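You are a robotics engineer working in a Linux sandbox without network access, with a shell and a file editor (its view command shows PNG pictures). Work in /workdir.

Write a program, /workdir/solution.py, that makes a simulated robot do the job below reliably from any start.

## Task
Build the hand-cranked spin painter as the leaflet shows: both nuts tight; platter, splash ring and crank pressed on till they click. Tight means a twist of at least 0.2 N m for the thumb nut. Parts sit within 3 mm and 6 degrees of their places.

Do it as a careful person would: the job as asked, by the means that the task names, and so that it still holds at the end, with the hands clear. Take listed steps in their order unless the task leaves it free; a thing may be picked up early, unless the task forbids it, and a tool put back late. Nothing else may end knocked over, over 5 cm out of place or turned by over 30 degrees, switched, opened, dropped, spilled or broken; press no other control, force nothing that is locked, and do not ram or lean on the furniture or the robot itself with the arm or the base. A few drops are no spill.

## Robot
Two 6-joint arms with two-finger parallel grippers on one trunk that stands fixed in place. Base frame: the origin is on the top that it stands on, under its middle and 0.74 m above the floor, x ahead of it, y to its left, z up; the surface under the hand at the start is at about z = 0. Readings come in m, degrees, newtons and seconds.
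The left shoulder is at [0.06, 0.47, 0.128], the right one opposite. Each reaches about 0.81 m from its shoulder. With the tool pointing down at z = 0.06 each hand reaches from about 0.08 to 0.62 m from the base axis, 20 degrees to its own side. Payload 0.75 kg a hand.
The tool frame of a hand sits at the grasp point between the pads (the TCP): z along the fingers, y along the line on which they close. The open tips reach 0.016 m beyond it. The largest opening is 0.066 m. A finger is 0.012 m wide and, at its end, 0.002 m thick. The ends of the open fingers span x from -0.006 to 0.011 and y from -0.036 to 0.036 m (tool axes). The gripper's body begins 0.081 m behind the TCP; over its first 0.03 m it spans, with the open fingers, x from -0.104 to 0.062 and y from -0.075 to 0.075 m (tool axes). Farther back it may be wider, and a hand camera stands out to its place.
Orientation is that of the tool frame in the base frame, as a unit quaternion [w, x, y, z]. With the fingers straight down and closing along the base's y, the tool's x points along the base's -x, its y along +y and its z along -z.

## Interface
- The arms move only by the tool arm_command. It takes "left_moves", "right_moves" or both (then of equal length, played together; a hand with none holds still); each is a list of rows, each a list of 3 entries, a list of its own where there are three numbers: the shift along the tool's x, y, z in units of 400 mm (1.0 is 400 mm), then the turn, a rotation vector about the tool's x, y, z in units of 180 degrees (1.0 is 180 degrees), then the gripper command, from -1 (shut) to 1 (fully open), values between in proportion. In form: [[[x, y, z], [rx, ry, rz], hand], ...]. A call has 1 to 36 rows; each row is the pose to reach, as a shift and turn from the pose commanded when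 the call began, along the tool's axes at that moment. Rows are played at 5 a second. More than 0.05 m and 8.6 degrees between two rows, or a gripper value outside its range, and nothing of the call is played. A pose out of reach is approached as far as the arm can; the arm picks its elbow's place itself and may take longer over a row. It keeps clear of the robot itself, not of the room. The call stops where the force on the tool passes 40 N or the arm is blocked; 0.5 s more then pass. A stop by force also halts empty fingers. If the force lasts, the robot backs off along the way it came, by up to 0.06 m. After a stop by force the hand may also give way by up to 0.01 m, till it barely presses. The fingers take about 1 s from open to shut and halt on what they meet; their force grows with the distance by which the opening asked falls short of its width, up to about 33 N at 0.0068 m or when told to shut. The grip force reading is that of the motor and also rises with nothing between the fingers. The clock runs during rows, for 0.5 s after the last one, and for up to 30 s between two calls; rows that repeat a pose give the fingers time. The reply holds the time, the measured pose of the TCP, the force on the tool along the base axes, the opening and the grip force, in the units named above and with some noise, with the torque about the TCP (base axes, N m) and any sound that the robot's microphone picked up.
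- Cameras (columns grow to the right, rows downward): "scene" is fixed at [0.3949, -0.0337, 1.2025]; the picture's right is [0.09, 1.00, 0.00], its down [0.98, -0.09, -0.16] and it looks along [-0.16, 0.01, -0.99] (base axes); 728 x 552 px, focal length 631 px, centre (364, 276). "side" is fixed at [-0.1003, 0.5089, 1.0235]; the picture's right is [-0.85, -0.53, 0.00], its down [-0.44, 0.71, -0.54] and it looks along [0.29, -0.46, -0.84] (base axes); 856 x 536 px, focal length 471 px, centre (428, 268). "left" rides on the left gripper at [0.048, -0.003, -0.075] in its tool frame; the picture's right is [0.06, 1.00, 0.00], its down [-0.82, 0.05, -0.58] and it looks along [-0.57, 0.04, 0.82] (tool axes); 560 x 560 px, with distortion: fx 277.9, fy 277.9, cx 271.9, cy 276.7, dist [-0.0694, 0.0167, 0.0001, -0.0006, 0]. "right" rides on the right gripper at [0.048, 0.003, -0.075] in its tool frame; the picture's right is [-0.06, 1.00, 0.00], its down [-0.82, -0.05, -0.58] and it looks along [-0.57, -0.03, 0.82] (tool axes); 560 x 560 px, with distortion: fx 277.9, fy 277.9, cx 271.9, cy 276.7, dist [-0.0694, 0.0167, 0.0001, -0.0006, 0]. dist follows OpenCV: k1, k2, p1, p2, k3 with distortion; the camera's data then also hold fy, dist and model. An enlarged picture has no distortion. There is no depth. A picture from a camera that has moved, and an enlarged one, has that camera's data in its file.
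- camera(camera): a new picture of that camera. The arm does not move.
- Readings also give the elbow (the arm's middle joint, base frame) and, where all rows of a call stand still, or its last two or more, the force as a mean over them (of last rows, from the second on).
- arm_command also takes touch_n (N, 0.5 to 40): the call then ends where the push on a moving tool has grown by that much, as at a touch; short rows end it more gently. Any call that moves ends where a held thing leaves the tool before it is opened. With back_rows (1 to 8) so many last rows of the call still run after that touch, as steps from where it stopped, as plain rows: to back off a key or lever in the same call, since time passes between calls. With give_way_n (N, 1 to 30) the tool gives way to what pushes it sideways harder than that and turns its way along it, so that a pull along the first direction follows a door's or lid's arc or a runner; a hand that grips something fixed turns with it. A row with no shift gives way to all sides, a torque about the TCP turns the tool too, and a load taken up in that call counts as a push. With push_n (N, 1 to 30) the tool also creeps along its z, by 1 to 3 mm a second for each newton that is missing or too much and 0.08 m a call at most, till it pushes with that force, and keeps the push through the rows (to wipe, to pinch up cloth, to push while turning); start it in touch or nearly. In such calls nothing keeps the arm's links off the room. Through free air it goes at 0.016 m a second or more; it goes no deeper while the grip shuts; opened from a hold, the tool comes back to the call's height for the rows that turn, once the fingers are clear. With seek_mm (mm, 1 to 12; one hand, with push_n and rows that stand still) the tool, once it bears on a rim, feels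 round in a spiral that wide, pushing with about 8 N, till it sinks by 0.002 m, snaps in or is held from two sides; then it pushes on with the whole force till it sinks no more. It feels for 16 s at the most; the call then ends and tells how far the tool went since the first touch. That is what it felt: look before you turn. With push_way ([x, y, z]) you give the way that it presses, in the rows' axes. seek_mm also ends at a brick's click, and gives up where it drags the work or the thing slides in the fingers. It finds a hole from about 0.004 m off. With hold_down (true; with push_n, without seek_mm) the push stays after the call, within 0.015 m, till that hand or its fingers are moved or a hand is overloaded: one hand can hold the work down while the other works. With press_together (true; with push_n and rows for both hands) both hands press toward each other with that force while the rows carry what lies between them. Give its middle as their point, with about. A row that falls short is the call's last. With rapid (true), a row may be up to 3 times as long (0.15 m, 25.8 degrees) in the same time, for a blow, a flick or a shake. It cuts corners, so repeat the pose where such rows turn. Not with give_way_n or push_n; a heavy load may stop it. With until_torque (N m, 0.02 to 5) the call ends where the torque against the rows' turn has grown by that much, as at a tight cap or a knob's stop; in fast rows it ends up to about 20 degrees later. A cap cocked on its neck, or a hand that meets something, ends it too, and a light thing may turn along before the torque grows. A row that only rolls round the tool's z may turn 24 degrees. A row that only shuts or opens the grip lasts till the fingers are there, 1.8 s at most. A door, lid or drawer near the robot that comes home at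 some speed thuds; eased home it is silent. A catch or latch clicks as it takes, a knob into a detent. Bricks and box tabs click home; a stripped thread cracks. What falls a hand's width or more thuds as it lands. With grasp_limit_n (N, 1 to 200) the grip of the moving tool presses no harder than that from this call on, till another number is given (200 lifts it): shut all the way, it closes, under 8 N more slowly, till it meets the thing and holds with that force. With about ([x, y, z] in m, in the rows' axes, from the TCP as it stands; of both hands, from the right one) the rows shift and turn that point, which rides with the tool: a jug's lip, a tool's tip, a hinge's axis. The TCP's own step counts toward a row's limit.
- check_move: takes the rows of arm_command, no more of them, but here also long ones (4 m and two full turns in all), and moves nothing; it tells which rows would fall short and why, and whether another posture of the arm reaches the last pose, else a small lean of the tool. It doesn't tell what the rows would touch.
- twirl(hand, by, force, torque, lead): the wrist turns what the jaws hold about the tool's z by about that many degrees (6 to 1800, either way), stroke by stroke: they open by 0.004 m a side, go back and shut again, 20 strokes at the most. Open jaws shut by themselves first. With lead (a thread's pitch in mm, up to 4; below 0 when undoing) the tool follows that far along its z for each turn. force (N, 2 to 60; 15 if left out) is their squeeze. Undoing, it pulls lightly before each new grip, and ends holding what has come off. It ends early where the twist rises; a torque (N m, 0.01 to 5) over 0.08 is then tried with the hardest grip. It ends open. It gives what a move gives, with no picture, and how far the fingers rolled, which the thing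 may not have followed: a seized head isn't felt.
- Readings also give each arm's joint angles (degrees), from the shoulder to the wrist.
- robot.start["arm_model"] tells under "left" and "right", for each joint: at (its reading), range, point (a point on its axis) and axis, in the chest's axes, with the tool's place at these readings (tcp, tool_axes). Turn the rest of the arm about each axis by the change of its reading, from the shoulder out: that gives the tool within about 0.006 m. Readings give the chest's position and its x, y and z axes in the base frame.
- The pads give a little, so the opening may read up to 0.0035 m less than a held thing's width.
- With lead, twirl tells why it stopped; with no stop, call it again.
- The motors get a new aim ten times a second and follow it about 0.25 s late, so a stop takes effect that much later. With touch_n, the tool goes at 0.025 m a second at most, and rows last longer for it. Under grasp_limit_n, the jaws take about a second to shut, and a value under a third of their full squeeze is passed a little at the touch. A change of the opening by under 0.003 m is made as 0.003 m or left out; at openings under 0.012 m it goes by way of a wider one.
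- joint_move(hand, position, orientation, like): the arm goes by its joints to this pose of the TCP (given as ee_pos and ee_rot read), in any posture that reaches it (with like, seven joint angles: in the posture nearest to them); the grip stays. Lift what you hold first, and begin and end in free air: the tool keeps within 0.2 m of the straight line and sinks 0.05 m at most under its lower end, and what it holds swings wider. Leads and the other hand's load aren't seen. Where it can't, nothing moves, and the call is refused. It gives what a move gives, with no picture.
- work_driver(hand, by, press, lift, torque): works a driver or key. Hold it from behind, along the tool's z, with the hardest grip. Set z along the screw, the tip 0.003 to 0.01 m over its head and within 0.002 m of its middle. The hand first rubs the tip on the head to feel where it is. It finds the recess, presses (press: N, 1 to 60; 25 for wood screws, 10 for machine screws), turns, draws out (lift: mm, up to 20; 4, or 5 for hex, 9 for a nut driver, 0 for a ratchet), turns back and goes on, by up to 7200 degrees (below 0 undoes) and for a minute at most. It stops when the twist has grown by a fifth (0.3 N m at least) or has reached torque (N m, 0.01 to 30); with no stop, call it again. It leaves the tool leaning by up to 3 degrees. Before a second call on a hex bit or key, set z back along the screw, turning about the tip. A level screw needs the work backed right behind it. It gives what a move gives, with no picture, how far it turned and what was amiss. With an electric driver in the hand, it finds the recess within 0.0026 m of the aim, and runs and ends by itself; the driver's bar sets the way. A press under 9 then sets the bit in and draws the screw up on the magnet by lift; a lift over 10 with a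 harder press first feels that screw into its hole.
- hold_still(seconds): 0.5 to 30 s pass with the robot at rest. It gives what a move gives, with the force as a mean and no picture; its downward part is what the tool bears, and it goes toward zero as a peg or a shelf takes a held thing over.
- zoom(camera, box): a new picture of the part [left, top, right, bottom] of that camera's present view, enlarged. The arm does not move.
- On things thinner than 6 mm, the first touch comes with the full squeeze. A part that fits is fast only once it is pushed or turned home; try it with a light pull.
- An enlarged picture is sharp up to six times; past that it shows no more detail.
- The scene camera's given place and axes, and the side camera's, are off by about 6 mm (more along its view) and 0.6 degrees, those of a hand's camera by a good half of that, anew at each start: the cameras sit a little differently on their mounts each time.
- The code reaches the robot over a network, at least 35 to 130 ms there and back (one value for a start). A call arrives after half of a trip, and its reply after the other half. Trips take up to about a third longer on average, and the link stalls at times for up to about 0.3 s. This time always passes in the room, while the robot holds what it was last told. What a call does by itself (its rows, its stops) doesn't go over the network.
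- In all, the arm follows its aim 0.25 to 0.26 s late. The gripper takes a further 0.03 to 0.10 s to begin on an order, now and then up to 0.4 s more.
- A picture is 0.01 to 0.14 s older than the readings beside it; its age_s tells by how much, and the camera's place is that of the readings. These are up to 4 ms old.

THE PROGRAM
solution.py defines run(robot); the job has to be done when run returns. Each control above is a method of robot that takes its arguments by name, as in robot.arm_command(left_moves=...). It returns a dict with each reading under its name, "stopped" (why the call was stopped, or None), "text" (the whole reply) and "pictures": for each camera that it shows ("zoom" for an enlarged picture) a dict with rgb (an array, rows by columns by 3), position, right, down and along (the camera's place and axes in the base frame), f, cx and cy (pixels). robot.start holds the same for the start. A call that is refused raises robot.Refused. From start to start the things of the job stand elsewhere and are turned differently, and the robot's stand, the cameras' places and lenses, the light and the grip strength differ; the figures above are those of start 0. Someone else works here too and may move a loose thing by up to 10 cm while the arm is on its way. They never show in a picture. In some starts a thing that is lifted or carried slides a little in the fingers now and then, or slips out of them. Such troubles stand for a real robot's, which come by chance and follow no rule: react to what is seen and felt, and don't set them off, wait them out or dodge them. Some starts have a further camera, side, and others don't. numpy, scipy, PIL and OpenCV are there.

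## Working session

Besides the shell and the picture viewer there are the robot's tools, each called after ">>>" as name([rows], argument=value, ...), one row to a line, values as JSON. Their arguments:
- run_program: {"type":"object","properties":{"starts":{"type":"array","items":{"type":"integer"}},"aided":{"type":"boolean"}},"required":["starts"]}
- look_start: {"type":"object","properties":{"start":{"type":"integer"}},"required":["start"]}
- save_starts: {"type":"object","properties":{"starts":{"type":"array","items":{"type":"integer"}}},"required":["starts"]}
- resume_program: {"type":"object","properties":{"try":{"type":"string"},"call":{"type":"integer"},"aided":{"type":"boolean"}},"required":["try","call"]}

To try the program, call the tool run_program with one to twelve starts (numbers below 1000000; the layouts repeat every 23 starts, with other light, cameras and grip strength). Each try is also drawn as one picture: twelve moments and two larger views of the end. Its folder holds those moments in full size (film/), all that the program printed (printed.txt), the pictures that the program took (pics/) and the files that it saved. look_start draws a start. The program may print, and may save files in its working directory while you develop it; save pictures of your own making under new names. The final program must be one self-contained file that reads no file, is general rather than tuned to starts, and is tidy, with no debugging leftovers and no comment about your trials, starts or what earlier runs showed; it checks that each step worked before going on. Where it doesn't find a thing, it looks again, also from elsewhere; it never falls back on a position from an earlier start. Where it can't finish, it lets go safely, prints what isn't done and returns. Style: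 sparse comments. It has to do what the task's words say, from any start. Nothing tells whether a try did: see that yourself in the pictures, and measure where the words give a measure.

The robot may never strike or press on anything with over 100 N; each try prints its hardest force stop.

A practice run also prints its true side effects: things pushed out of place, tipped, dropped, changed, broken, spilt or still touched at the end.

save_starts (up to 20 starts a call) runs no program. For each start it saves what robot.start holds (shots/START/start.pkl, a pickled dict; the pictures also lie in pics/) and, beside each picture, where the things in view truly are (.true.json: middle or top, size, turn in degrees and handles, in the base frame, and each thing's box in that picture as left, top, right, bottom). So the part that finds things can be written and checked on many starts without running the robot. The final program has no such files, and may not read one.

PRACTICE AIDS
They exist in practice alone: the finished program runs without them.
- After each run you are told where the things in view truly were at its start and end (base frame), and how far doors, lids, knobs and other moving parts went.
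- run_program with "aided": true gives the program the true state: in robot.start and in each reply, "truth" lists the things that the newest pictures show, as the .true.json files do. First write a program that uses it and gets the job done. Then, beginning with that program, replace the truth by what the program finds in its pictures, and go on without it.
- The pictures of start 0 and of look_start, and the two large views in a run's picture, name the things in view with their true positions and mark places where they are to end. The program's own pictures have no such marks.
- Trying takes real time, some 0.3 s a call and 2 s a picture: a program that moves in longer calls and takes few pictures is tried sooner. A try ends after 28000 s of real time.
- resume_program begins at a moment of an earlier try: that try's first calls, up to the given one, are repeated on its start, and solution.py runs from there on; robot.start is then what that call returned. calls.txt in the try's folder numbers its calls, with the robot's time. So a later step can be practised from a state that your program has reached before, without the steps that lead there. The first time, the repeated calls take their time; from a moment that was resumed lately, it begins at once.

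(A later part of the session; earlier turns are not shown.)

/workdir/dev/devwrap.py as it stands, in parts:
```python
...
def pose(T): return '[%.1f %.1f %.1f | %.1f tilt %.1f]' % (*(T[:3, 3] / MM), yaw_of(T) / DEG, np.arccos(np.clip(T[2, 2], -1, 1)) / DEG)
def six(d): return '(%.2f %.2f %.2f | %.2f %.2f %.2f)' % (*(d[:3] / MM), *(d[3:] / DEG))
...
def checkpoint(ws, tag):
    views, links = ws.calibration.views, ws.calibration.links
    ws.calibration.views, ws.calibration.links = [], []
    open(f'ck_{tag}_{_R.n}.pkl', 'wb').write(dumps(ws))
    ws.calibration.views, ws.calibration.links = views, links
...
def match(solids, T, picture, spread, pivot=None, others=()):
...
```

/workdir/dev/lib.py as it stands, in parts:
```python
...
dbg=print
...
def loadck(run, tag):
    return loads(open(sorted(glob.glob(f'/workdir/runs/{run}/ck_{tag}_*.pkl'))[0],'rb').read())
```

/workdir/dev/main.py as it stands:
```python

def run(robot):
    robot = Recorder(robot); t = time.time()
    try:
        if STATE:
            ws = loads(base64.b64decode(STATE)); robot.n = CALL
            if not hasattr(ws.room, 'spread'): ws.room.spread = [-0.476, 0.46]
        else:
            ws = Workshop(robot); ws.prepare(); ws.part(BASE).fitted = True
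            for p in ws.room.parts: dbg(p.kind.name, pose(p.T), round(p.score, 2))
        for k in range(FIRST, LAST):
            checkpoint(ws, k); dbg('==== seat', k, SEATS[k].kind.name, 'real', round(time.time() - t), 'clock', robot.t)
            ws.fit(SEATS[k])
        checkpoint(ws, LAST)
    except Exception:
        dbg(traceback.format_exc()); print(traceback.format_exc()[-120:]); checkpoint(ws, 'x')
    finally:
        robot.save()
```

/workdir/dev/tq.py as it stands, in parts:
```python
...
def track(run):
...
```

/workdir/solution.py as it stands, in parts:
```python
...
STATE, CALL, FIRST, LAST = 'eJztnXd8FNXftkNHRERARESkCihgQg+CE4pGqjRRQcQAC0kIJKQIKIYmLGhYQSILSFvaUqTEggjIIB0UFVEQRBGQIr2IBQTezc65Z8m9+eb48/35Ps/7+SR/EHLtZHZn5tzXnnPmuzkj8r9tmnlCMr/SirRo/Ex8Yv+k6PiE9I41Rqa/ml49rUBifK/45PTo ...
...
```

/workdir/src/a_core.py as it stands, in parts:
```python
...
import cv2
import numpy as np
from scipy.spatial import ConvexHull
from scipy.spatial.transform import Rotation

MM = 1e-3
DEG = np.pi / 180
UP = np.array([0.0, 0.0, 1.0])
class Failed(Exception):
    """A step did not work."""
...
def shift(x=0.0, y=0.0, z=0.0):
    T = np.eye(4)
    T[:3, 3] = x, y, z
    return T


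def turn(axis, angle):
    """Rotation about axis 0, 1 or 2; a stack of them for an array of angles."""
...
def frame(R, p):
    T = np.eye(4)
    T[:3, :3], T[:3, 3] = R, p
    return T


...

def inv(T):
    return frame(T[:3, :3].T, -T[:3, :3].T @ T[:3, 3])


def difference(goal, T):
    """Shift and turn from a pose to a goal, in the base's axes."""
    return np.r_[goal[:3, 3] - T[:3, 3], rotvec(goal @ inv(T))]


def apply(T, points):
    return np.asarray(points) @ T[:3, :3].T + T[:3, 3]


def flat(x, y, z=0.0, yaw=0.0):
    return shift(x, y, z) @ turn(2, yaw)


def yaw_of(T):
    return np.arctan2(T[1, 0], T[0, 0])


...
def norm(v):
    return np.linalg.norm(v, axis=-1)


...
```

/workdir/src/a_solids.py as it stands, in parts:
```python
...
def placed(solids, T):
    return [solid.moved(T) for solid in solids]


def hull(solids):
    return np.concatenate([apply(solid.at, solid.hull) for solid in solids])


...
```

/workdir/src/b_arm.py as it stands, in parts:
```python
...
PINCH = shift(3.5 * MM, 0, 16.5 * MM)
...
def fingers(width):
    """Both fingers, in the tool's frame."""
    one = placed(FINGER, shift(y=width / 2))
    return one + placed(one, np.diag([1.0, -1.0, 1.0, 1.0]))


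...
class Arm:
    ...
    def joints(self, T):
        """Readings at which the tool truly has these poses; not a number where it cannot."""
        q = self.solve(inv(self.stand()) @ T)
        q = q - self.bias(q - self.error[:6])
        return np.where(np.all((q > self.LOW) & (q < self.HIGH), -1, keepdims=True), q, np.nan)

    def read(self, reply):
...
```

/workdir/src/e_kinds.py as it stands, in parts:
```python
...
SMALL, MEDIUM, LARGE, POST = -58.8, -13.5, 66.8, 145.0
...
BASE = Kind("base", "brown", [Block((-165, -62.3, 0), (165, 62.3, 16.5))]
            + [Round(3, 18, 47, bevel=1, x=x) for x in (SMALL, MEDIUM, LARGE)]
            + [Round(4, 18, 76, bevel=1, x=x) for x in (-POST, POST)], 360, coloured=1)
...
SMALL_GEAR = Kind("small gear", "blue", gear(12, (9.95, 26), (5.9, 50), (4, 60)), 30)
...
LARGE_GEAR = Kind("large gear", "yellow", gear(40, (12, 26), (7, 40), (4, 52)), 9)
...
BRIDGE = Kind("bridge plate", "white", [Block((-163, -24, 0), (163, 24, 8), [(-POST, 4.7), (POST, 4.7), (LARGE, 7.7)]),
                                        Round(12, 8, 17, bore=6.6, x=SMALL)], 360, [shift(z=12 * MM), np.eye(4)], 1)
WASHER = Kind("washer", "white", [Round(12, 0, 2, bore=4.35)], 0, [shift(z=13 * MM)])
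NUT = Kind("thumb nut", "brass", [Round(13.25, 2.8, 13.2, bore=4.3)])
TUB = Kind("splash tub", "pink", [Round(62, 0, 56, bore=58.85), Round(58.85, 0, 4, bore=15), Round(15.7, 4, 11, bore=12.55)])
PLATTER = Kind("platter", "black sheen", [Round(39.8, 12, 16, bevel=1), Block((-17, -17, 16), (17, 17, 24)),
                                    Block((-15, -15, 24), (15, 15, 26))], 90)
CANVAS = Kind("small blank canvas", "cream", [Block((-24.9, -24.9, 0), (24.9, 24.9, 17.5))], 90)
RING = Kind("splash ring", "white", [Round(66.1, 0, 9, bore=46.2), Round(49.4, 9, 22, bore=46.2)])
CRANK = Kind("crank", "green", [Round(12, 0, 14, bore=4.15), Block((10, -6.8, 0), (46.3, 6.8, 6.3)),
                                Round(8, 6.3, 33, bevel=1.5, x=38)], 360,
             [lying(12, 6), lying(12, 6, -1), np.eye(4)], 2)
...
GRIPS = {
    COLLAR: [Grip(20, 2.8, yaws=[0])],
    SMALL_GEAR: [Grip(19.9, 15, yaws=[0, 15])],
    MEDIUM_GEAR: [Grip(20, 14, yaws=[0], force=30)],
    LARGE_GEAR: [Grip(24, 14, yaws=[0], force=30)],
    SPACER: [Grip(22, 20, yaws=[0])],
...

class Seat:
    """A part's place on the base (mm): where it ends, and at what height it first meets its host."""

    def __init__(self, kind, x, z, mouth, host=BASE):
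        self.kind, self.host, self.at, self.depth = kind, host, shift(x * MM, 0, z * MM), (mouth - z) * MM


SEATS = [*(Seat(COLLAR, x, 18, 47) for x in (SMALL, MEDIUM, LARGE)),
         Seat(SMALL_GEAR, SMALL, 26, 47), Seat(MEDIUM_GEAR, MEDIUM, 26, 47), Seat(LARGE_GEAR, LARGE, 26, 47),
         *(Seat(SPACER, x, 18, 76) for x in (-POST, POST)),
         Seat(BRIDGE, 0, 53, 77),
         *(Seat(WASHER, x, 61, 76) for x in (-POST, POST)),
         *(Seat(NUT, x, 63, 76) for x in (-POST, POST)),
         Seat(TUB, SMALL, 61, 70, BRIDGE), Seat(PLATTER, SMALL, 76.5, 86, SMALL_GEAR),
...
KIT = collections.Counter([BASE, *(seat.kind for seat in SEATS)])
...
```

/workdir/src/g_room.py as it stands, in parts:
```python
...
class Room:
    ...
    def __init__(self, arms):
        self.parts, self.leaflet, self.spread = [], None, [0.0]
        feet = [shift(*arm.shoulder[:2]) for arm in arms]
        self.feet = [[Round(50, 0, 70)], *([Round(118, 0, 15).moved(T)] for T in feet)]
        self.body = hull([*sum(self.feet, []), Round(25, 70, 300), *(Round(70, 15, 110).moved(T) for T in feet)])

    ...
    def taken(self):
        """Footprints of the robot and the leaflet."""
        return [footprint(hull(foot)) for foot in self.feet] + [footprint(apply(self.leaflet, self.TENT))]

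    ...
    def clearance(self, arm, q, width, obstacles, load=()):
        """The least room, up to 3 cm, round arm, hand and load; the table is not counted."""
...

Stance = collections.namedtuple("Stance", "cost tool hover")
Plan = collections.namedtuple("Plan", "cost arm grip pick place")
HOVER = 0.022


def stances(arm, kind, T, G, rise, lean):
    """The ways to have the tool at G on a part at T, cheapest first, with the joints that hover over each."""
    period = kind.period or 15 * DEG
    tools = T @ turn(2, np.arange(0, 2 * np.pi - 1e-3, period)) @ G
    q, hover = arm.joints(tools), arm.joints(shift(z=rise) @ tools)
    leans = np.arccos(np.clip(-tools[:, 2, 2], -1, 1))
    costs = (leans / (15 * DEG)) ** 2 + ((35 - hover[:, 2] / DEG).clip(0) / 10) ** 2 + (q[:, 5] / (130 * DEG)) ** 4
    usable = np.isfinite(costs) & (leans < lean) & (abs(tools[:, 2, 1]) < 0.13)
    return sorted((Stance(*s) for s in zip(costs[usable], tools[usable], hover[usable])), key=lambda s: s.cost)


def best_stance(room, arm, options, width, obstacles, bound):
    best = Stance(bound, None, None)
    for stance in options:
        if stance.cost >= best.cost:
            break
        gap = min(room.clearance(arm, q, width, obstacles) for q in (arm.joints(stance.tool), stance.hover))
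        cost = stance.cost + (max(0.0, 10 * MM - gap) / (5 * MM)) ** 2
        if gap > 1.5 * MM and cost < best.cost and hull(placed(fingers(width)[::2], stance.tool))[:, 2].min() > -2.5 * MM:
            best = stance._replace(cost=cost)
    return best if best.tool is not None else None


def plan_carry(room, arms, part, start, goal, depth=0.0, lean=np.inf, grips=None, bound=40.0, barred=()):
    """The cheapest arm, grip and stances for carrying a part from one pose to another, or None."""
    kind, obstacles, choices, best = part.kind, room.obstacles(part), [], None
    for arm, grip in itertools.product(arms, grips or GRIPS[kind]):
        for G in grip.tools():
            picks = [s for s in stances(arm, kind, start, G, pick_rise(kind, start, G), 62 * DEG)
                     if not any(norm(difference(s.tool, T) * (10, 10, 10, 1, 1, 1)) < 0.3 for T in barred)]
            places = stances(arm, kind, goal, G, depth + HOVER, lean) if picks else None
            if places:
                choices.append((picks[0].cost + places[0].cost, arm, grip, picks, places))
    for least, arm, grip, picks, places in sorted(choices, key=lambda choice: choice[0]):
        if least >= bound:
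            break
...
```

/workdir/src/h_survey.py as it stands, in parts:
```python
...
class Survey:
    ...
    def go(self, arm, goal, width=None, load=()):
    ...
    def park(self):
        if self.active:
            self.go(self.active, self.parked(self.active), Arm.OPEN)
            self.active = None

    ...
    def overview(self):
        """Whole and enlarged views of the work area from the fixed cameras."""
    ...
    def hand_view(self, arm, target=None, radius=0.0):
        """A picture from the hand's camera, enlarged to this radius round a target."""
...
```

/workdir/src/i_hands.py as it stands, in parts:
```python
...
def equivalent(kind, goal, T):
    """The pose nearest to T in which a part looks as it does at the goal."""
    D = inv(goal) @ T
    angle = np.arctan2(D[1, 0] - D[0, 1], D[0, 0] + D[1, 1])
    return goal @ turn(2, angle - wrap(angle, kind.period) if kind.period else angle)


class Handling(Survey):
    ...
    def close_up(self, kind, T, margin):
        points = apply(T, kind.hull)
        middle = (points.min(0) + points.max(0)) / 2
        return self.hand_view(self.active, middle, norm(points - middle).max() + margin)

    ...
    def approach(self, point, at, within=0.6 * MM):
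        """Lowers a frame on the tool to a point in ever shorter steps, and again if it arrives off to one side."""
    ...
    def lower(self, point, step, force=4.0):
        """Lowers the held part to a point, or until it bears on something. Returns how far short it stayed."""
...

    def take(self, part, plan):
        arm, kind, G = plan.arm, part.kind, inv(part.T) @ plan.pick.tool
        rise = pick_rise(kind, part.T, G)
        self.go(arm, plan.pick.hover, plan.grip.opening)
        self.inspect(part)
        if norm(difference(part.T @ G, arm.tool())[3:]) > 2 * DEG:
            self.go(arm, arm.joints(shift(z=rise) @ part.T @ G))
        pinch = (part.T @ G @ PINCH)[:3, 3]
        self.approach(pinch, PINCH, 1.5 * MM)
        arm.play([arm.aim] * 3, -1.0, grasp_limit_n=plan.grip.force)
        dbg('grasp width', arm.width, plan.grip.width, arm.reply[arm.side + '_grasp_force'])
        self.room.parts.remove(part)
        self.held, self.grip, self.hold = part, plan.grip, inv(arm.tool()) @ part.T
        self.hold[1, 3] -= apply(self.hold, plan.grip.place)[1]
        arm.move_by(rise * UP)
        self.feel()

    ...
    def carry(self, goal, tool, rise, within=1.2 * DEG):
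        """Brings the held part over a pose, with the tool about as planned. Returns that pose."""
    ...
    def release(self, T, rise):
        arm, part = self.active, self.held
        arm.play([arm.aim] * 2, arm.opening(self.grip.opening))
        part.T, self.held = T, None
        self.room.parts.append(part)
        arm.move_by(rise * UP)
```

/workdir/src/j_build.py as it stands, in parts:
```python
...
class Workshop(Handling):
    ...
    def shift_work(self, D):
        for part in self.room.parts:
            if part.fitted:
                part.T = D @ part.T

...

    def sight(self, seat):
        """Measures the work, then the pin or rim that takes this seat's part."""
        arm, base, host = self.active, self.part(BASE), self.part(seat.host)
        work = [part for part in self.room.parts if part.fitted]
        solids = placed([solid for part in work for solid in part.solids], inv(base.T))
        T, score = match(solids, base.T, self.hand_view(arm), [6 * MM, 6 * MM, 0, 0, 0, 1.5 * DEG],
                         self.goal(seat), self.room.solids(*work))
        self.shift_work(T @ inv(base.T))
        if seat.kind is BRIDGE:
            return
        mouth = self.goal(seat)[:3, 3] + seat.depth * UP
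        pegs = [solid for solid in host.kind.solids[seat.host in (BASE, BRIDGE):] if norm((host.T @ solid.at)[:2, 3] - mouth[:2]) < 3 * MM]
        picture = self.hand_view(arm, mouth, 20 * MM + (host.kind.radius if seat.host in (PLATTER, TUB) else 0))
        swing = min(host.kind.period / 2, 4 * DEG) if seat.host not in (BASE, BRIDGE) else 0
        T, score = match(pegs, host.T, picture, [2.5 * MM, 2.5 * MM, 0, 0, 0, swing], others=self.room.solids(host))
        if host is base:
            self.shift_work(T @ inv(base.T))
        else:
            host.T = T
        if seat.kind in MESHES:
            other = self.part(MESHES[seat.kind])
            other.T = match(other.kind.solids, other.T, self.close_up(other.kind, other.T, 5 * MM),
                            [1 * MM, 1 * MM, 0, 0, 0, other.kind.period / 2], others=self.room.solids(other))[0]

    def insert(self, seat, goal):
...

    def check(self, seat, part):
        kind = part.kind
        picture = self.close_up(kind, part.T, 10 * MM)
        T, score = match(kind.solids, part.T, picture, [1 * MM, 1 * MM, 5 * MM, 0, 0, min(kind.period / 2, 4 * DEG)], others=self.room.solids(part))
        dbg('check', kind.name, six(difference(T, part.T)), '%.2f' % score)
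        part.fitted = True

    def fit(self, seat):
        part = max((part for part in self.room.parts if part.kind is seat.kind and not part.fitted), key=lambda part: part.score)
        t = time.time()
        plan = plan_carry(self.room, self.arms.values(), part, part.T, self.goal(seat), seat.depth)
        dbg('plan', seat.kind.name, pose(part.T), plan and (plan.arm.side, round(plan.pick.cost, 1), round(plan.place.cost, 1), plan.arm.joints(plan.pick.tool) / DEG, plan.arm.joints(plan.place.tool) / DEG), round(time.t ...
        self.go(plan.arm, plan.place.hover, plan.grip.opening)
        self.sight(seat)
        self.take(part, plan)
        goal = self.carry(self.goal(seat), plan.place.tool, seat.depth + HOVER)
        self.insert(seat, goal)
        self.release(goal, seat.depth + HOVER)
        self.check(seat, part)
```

```bash
cd /workdir && python - <<'E'
s=open('src/a_core.py').read()
s=s.replace('''def inv(T):
    return frame(T[:3, :3].T, -T[:3, :3].T @ T[:3, 3])


''','').replace("import numpy as np\n","import numpy as np\nfrom numpy.linalg import inv\n")
open('src/a_core.py','w').write(s)

s=open('src/e_kinds.py').read()
a=s.index("class Seat:"); b=s.index("SEATS = [")
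s=s[:a]+'''class Seat:
    """A part's place on the base (mm): where it ends, at what height it meets its host, how far the hand may lean."""

    def __init__(self, kind, x, z, mouth, host=BASE, lean=62, yaw=0, period=None):
        self.kind, self.host, self.depth, self.lean = kind, host, (mouth - z) * MM, lean * DEG
        self.at, self.period = flat(x * MM, 0, z * MM, yaw * DEG), period * DEG if period else kind.period


'''+s[b:]
a=s.index("         *(Seat(NUT"); b=s.index("KIT = ")
s=s[:a]+'''         *(Seat(NUT, x, 63, 76, lean=5) for x in (-POST, POST)),
         Seat(TUB, SMALL, 61, 70, BRIDGE), Seat(PLATTER, SMALL, 76.5, 86, SMALL_GEAR, lean=15),
         Seat(CANVAS, SMALL, 92.5, 102.5, PLATTER), Seat(RING, SMALL, 111, 117, TUB, lean=15, yaw=90, period=180),
         Seat(CRANK, LARGE, 66, 78, LARGE_GEAR, lean=15)]
'''+s[b:]
open('src/e_kinds.py','w').write(s)

s=open('src/g_room.py').read()
a=s.index("Stance = collections")
s=s[:a]+'''Stance = collections.namedtuple("Stance", "cost tool hover")
Plan = collections.namedtuple("Plan", "cost part goal seat arm grip pick place")
HOVER = 0.022


def stances(arm, T, period, G, rise, lean):
    """The ways to have the tool at G on a part at T, cheapest first, with the joints that hover over each."""
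    tools = T @ turn(2, np.arange(0, 2 * np.pi - 1e-3, period or 15 * DEG)) @ G
    q, hover = arm.joints(tools), arm.joints(shift(z=rise) @ tools)
    leans = np.arccos(np.clip(-tools[:, 2, 2], -1, 1))
    costs = (leans / (15 * DEG)) ** 2 + ((50 - hover[:, 2] / DEG).clip(0) / 14) ** 2 + (q[:, 5] / (130 * DEG)) ** 4
    usable = np.isfinite(costs) & (hover[:, 2] > 22 * DEG) & (leans < lean) & (abs(tools[:, 2, 1]) < 0.13)
    return sorted((Stance(*s) for s in zip(costs[usable], tools[usable], hover[usable])), key=lambda s: s.cost)


def best_stance(room, arm, options, width, obstacles, bound):
    best = Stance(bound, None, None)
    for stance in options:
        if stance.cost >= best.cost:
            break
        gap = min(room.clearance(arm, q, width, obstacles) for q in (arm.joints(stance.tool), stance.hover))
        cost = stance.cost + (max(0.0, 10 * MM - gap) / (5 * MM)) ** 2
        if gap > 1.5 * MM and cost < best.cost and hull(placed(fingers(width)[::2], stance.tool))[:, 2].min() > -2.5 * MM:
            best = stance._replace(cost=cost)
    return best if best.tool is not None else None


def pick_rise(kind, T, G):
    """How far over its grip the hand waits and looks."""
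    return HOVER + max(0.0, apply(T, kind.hull)[:, 2].max() - (T @ G @ PINCH)[2, 3])


def plan_carry(room, arms, part, start, goal, seat=None, bound=40.0):
    """The cheapest arm, grip and stances for carrying a part to its seat or to another pose, or None."""
    kind, obstacles, choices, best = part.kind, room.obstacles(part), [], None
    period, depth, lean = (seat.period, seat.depth, seat.lean) if seat else (kind.period, 0.0, 62 * DEG)
    for arm, grip in itertools.product(arms, GRIPS[kind][:1] if seat else GRIPS[kind]):
        for G in grip.tools():
            picks = [s for s in stances(arm, start, kind.period, G, pick_rise(kind, start, G), 62 * DEG)
                     if not any(norm(difference(s.tool, T) * (10, 10, 10, 1, 1, 1)) < 0.3 for T in room.barred)]
            places = stances(arm, goal, period, G, depth + HOVER, lean) if picks else None
            if places:
                choices.append((picks[0].cost + places[0].cost, arm, grip, picks, places))
    for least, arm, grip, picks, places in sorted(choices, key=lambda choice: choice[0]):
        if least >= bound:
            break
        pick = best_stance(room, arm, picks, grip.opening, obstacles, bound - places[0].cost)
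        place = pick and best_stance(room, arm, places, grip.opening, obstacles, bound - pick.cost)
        if place:
            bound = pick.cost + place.cost
            best = Plan(bound, part, goal, seat, arm, grip, pick, place)
    return best


def free_spots(room, arms, part):
    """Some places on the table with room for a part, in easy reach of one arm or of both."""
    spots = np.mgrid[0.08:room.leaflet[0, 3]:0.015, -0.33:0.331:0.015].reshape(2, -1).T
    outlines = room.taken() + [other.footprint for other in room.parts if other is not part]
    gaps = np.array([min(-cv2.pointPolygonTest(outline, tuple(spot / MM), True) for outline in outlines)
                     for spot in spots]) * MM - part.kind.radius
    spots, crowded = spots[gaps > 0.015], ((0.05 - gaps[gaps > 0.015]).clip(0) / 0.02) ** 2
    reach = np.array([((norm(spots - arm.shoulder[:2]) - 0.38) / 0.1) ** 2 for arm in arms])
    chosen = []
    for costs in (*reach, reach.sum(0)):
        few = []
        for spot in spots[np.argsort(costs + crowded)]:
            if len(few) < 3 and all(norm(spot - other) > 0.06 for other in few + room.shunned):
                few.append(spot)
        chosen += few
    return chosen


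def plan_relay(room, arms, part, goal, seat, bound):
    """A first carry to a free spot, from which a second one gets the part to its seat; or None."""
    best = None
    yaws = np.arange(0, 360, 45) * DEG if part.kind.period > np.pi else [yaw_of(goal)]
    for spot, yaw in itertools.product(free_spots(room, arms, part), yaws):
        T = flat(*spot, 0.0, yaw)
        second = plan_carry(room, arms, part, T, goal, seat, bound)
        first = second and plan_carry(room, arms, part, part.T, T, None, bound - second.cost)
        if first:
            best = first._replace(cost=first.cost + second.cost)
            bound = best.cost - 0.5
    return best
'''
s=s.replace("self.parts, self.leaflet, self.spread = [], None, [0.0]","self.parts, self.leaflet, self.spread = [], None, [0.0]\n        self.barred, self.shunned = [], []")
open('src/g_room.py','w').write(s)

s=open('src/i_hands.py').read()
s=s.replace("    def take(self, part, plan):\n        arm, kind, G = plan.arm, part.kind, inv(part.T) @ plan.pick.tool\n","    def take(self, plan):\n        arm, part = plan.arm, plan.part\n        kind, G = part.kind, inv(part.T) @ plan.pick.tool\n")
s+='''
    def set_down(self, plan):
        goal = self.carry(plan.goal, plan.place.tool, HOVER, 2 * DEG)
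        self.approach(goal[:3, 3] + 3 * MM * UP, self.hold, 3 * MM)
        self.lower(goal[:3, 3] - MM * UP, 2.5 * MM, 2.5)
        here = self.carried
        goal[:2, 3] = here[:2, 3]
        self.release(goal, pick_rise(self.held.kind, goal, inv(self.hold)))
'''
open('src/i_hands.py','w').write(s)

s=open('src/j_build.py').read()
s=s.replace('''    def sight(self, seat):
        """Measures the work, then the pin or rim that takes this seat's part."""
        arm, base, host = self.active, self.part(BASE), self.part(seat.host)
        work = [part for part in self.room.parts if part.fitted]
        solids = placed([solid for part in work for solid in part.solids], inv(base.T))
        T, score = match(solids, base.T, self.hand_view(arm), [6 * MM, 6 * MM, 0, 0, 0, 1.5 * DEG],
                         self.goal(seat), self.room.solids(*work))
        self.shift_work(T @ inv(base.T))
''','''    def track(self, seat):
        """Measures where the work stands now, for it slides easily."""
        base, work = self.part(BASE), [part for part in self.room.parts if part.fitted]
        solids = placed([solid for part in work for solid in part.solids], inv(base.T))
        T, score = match(solids, base.T, self.hand_view(self.active), [6 * MM, 6 * MM, 0, 0, 0, 1.5 * DEG],
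                         self.goal(seat), self.room.solids(*work))
        self.shift_work(T @ inv(base.T))

    def sight(self, seat):
        """Measures the pin or rim that takes this seat's part."""
        arm, base, host = self.active, self.part(BASE), self.part(seat.host)
        self.track(seat)
''')
a=s.index("    def check(")
s=s[:a]+'''    def check(self, seat, part):
        kind = part.kind
        self.track(seat)
        part.T = equivalent(kind, self.goal(seat), part.T)
        picture = self.close_up(kind, part.T, 10 * MM)
        tilt = 3 * DEG * (kind.radius > 0.035)
        T, score = match(kind.solids, part.T, picture, [1 * MM, 1 * MM, 6 * MM, tilt, tilt, min(kind.period / 2, 4 * DEG)], others=self.room.solids(part))
        dbg('check', kind.name, six(difference(T, part.T)), '%.2f' % score)
        part.T = flat(*T[:2, 3], part.T[2, 3], yaw_of(T))
        part.fitted = True

    def plan(self, seat):
        """The next carry: straight to the seat, or by way of a free spot where that spares an awkward reach."""
        room, arms, goal = self.room, self.arms.values(), self.goal(seat)
        loose = sorted((part for part in room.parts if part.kind is seat.kind and not part.fitted), key=lambda part: -part.score)
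        loose = loose[:KIT[seat.kind] - sum(part.fitted for part in room.parts if part.kind is seat.kind)]
        plans = [plan for part in loose if (plan := plan_carry(room, arms, part, part.T, goal, seat))]
        best = min(plans, key=lambda plan: plan.cost, default=None)
        bound = best.cost - (25 if seat.kind in (WASHER, BRIDGE) else 4) if best else 60
        if bound > 0:
            best = next(filter(None, (plan_relay(room, arms, part, goal, seat, bound) for part in loose)), best)
        if best is None:
            raise Failed(f"no hand can bring the {seat.kind.name}")
        return best

    def fit(self, seat):
        for k in range(3):
            t = time.time()
            plan = self.plan(seat)
            part = plan.part
            dbg('plan', seat.kind.name, pose(part.T), 'direct' if plan.seat else 'relay ' + pose(plan.goal), plan.arm.side, '%.1f %.1f %.1f' % (plan.cost, plan.pick.cost, plan.place.cost), (plan.arm.joints(plan.pick.tool) / DEG).round(), (plan.arm.joints(plan.place.tool) / DEG).round(), round(time.time() - t, 1))
            if plan.seat:
                break
            self.take(plan)
            self.set_down(plan)
        self.go(plan.arm, plan.place.hover, plan.grip.opening)
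        self.sight(seat)
        self.take(plan)
        goal = self.carry(self.goal(seat), plan.place.tool, seat.depth + HOVER)
        self.insert(seat, goal)
        self.release(goal, seat.depth + HOVER)
        self.check(seat, part)
'''
open('src/j_build.py','w').write(s)
s=open('dev/main.py').read()
s=s.replace("\n            if not hasattr(ws.room, 'spread'): ws.room.spread = [-0.476, 0.46]","")
s=s.replace("        checkpoint(ws, LAST)\n","        checkpoint(ws, LAST); ws.park(); ws.overview()\n")
open('dev/main.py','w').write(s)
E
cat > dev/q6.py <<'E'
from lib import *
import time
ws=loadck('022_start1',0); ws.room.spread=[-.476,.46]; ws.room.barred=[]; ws.room.shunned=[]
ws.part(BASE).T=flat(*ws.part(BASE).T[:3,3],yaw_of(ws.part(BASE).T))
for seat in SEATS:
    t=time.time(); plan=ws.plan(seat)
    print(seat.kind.name, 'direct' if plan.seat else 'relay '+pose(plan.goal), plan.arm.side,'%.1f %.1f %.1f'%(plan.cost,plan.pick.cost,plan.place.cost),(plan.arm.joints(plan.pick.tool)/DEG).round(),(plan.arm.joints(plan.place.tool)/DEG).round(),round(time.time()-t,1))
    plan.part.T=ws.goal(seat); plan.part.fitted=True
E
cd dev && python q6.py
```

```text
axle collar direct right 3.6 1.8 1.8 [ 49.  -6. 145.  -4.  22.  13.] [65. 46. 57.  5. 57. -6.] 0.1
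axle collar direct right 0.9 0.4 0.4 [ 64.  -9. 146.   4.  34.  -9.] [64. 44. 59.  3. 67. -7.] 0.1
axle collar direct right 0.9 0.4 0.4 [ 73. -13. 150.   1.  54.   3.] [60. 45. 58.  2. 88.  6.] 0.1
small gear direct right 3.7 1.8 1.9 [ 61.  -0. 134.   4.  27.  -3.] [65. 45. 55.  5. 60. -6.] 0.1
medium gear direct right 1.0 0.4 0.6 [  7.  11. 116.   1.  43.   5.] [65. 43. 57. -1. 70. 18.] 0.0
large gear direct right 0.1 0.0 0.1 [ 37.  18. 106.   1.  57.  -4.] [ 61.  35.  71.   1.  74. -24.] 0.1
long spacer direct left 0.0 0.0 0.0 [-82.  42.  62.  -3.  75.   5.] [-48.  12. 110.  -3.  57.  -6.] 0.2
long spacer direct right 0.0 0.0 0.0 [ -2. -12. 143.   2.  49.   2.] [56. 23. 93.  1. 65.  1.] 0.0
bridge plate direct left 1.0 0.6 0.4 [-49.  45.  58. -10.  68.  38.] [-57.  25.  86.  -9.  60.  33.] 0.0
washer direct left 7.4 3.6 3.8 [-48.  49.  53.   4.  58. -24.] [-42.  -0. 123. -19.  40.  41.] 0.5
washer direct right 7.1 4.1 3.0 [  46.   54.   43.   -4.   75. -144.] [ 59.  27.  82.  -4.  80. -25.] 0.5
thumb nut direct left 0.8 0.0 0.8 [-76.  26.  95.  -3.  58.  -4.] [-48.   8. 108.  -3.  63.  39.] 0.2
thumb nut relay [110.0 30.0 0.0 | -90.5 tilt 0.0] left 1.2 0.3 0.1 [-42.  51.  48.  -3.  79.  45.] [-83.  25.  96.  -3.  58. -70.] 0.7
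splash tub direct left 0.1 0.0 0.1 [-36.  -2. 136.  -3.  45.   6.] [-55.  21.  90.  -3.  68. -43.] 0.0
platter direct left 0.0 0.0 0.0 [ -0.   9. 118.  -3.  52.  15.] [-56.  19.  87.  -3.  73.  32.] 0.0
small blank canvas direct left 0.7 0.0 0.6 [-77.  15. 112.  -3.  52.  40.] [-56.  19.  86.  -3.  74.  32.] 0.0
splash ring direct left 1.2 0.0 1.2 [-17.  21. 101.  -3.  57.  -5.] [-51.  10.  94.  -3.  74. -54.] 0.1
crank relay [125.0 90.0 0.0 | -135.0 tilt 0.0] right 22.1 14.5 7.3 [ 38.  51.  62. -30. 106. 153.] [72. 31. 93. 51. 48. 89.] 6.0
```

```bash
cd /workdir; ls; wc -l src/*.py dev/*.py; cat dev/mk.py; cat dev/s.sh; cat dev/main.py; cat dev/devwrap.py
```

```text
dev
pics
runs
shots
solution.py
src
start0
v
   151 src/a_core.py
   148 src/a_solids.py
   220 src/b_arm.py
    97 src/c_calib.py
    92 src/d_fit.py
   112 src/e_kinds.py
   139 src/f_find.py
   195 src/g_room.py
   164 src/h_survey.py
   123 src/i_hands.py
   142 src/j_build.py
    28 dev/an.py
    68 dev/ba.py
    43 dev/base0.py
    22 dev/c1.py
    43 dev/calrun.py
    31 dev/d1.py
    42 dev/d2.py
    19 dev/d3.py
    68 dev/devwrap.py
    50 dev/dims.py
    23 dev/e1.py
     9 dev/e10.py
    10 dev/e11.py
    11 dev/e12.py
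    18 dev/e2.py
    18 dev/e3.py
    33 dev/e4.py
    26 dev/e5.py
    35 dev/e6.py
    20 dev/e7.py
    20 dev/e8.py
    17 dev/e9.py
     9 dev/f1.py
    21 dev/f2.py
    30 dev/fitk.py
    25 dev/kin0.py
     8 dev/l1.py
    18 dev/l2.py
    25 dev/l3.py
     9 dev/lg.py
    81 dev/lib.py
    17 dev/main.py
     9 dev/mk.py
    13 dev/mont.py
    10 dev/q1.py
    20 dev/q2.py
    10 dev/q3.py
    10 dev/q4.py
     4 dev/q5.py
     8 dev/q6.py
    10 dev/r1.py
    20 dev/stiff.py
    14 dev/t1.py
    14 dev/t2.py
    30 dev/t3.py
    64 dev/t4.py
    12 dev/t5.py
    16 dev/t6.py
    22 dev/tq.py
    23 dev/tune.py
     4 dev/vf.py
    25 dev/x1.py
    32 dev/x2.py
  2850 total
"""mk.py [last] | mk.py last run first [main]"""
import sys, glob, base64
a=sys.argv[1:]; last=int(a[0]) if a else 18
head="STATE, CALL, FIRST, LAST = None, 0, 0, %d\n"%last
if len(a)>2:
    f=sorted(glob.glob(f'/workdir/runs/{a[1]}/ck_{a[2]}_*.pkl'))[0]; call=int(f[:-4].split('_')[-1])
    head="STATE, CALL, FIRST, LAST = %r, %d, %d, %d\n"%(base64.b64encode(open(f,'rb').read()).decode(),call,int(a[2].rstrip('abc')),last); print('resume',a[1],'call',call)
main=a[3] if len(a)>3 else 'main'
open('/workdir/solution.py','w').write(''.join(open(f).read() for f in sorted(glob.glob('/workdir/src/*.py')))+open('/workdir/dev/devwrap.py').read()+head+open(f'/workdir/dev/{main}.py').read())
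#!/bin/bash
# s.sh run : short log
grep -v '  approach\|  lower \|  carry\|fit .* \(feel\|inspect\|check\|find_leaflet\)' /workdir/runs/$1*/dbg.txt | sed 's/np.float64//g; s/array//g' | cut -c1-${2:-210}

def run(robot):
    robot = Recorder(robot); t = time.time()
    try:
        if STATE:
            ws = loads(base64.b64decode(STATE)); robot.n = CALL
        else:
            ws = Workshop(robot); ws.prepare(); ws.part(BASE).fitted = True
            for p in ws.room.parts: dbg(p.kind.name, pose(p.T), round(p.score, 2))
        for k in range(FIRST, LAST):
            checkpoint(ws, k); dbg('==== seat', k, SEATS[k].kind.name, 'real', round(time.time() - t), 'clock', robot.t)
            ws.fit(SEATS[k])
        checkpoint(ws, LAST); ws.park(); ws.overview()
    except Exception:
        dbg(traceback.format_exc()); print(traceback.format_exc()[-120:]); checkpoint(ws, 'x')
    finally:
        robot.save()

import pickle, time, sys, os, io, base64, zlib, traceback
np.set_printoptions(precision=2, suppress=True, linewidth=220)
_LOGF = None
_R = None
def dbg(*a):
    global _LOGF
    if _LOGF is None: _LOGF = open('dbg.txt', 'w')
    print(f'{_R.n if _R else 0:4d}', *a, file=_LOGF, flush=True)
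def pose(T): return '[%.1f %.1f %.1f | %.1f tilt %.1f]' % (*(T[:3, 3] / MM), yaw_of(T) / DEG, np.arccos(np.clip(T[2, 2], -1, 1)) / DEG)
def six(d): return '(%.2f %.2f %.2f | %.2f %.2f %.2f)' % (*(d[:3] / MM), *(d[3:] / DEG))
def _named():
    out = {'K:' + k: v for k, v in globals().items() if isinstance(v, Kind)}
    out.update({'S:%d' % i: s for i, s in enumerate(SEATS)})
    out.update({'G:%s:%d' % (k.name, i): g for k, gs in GRIPS.items() for i, g in enumerate(gs)})
    out.update({'C:' + k: v for k, v in globals().items() if isinstance(v, type) and v.__module__ == Kind.__module__})
    out['robot'] = _R
    return out
def dumps(obj):
    ids = {id(v): k for k, v in _named().items() if v is not None}
    class P(pickle.Pickler):
        def persistent_id(s, o):
            if isinstance(o, np.ndarray) and o.ndim == 3 and o.shape[0] > 200 and o.shape[1] > 200: return 'none'
            return ids.get(id(o))
    f = io.BytesIO(); P(f).dump(obj); return zlib.compress(f.getvalue())
def loads(b):
    named = _named()
    class U(pickle.Unpickler):
        def persistent_load(s, k): return named.get(k)
    return U(io.BytesIO(zlib.decompress(b))).load()
class Recorder:
    def __init__(s, robot):
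        global _R
        _R = s
        s._r, s.start, s.Refused, s.log, s.n, s.npic = robot, robot.start, robot.Refused, [], 0, 0
        s.t = 0; s.fits = []
    def __getattr__(s, name):
        def call(**kw):
            s.n += 1
            r = getattr(s._r, name)(**kw)
            s.t = r.get('time', s.t)
            if name in ('camera', 'zoom'): s.npic += 1
            s.log.append((name, kw, {k: v for k, v in r.items() if k not in ('pictures', 'truth')}))
            ex = [x for x in r['text'].split('\n') if not x.startswith(('left_', 'right_', 'chest', 'time', 'left joints', 'right joints', 'taken', 'hardest', 'stops so')) and 'of its own' not in x]
            if ex and name not in ('camera', 'zoom', 'check_move'): dbg(f'   [{name}]', ' | '.join(ex)[:400])
            return r
        return call
    def save(s):
        pickle.dump(({k: v for k, v in s.start.items() if k != 'pictures'}, s.log), open('log.pkl', 'wb'))
        open('fits.pkl', 'wb').write(dumps(s.fits))
def checkpoint(ws, tag):
    views, links = ws.calibration.views, ws.calibration.links
    ws.calibration.views, ws.calibration.links = [], []
    open(f'ck_{tag}_{_R.n}.pkl', 'wb').write(dumps(ws))
    ws.calibration.views, ws.calibration.links = views, links
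_pic_init = Picture.__init__
def _pi(self, *a):
    _pic_init(self, *a); self.no = _R.npic if _R else 0; self.call = _R.n if _R else 0
Picture.__init__ = _pi
_match = match
def match(solids, T, picture, spread, pivot=None, others=()):
    out = _match(solids, T, picture, spread, pivot, others)
    f = sys._getframe(1); names = []
    while f: names.append(f.f_code.co_name); f = f.f_back
    if _R and 'sightings' not in names:
        _R.fits.append(dict(by=names[:3], solids=solids, T=T, picture=picture, spread=spread, pivot=pivot, others=others, out=out))
        dbg('      fit', len(_R.fits) - 1, names[0] if names[0] != 'judge' else names[1], 'pic', picture.no, six(difference(out[0], T)), '%.2f' % out[1])
    return out
```

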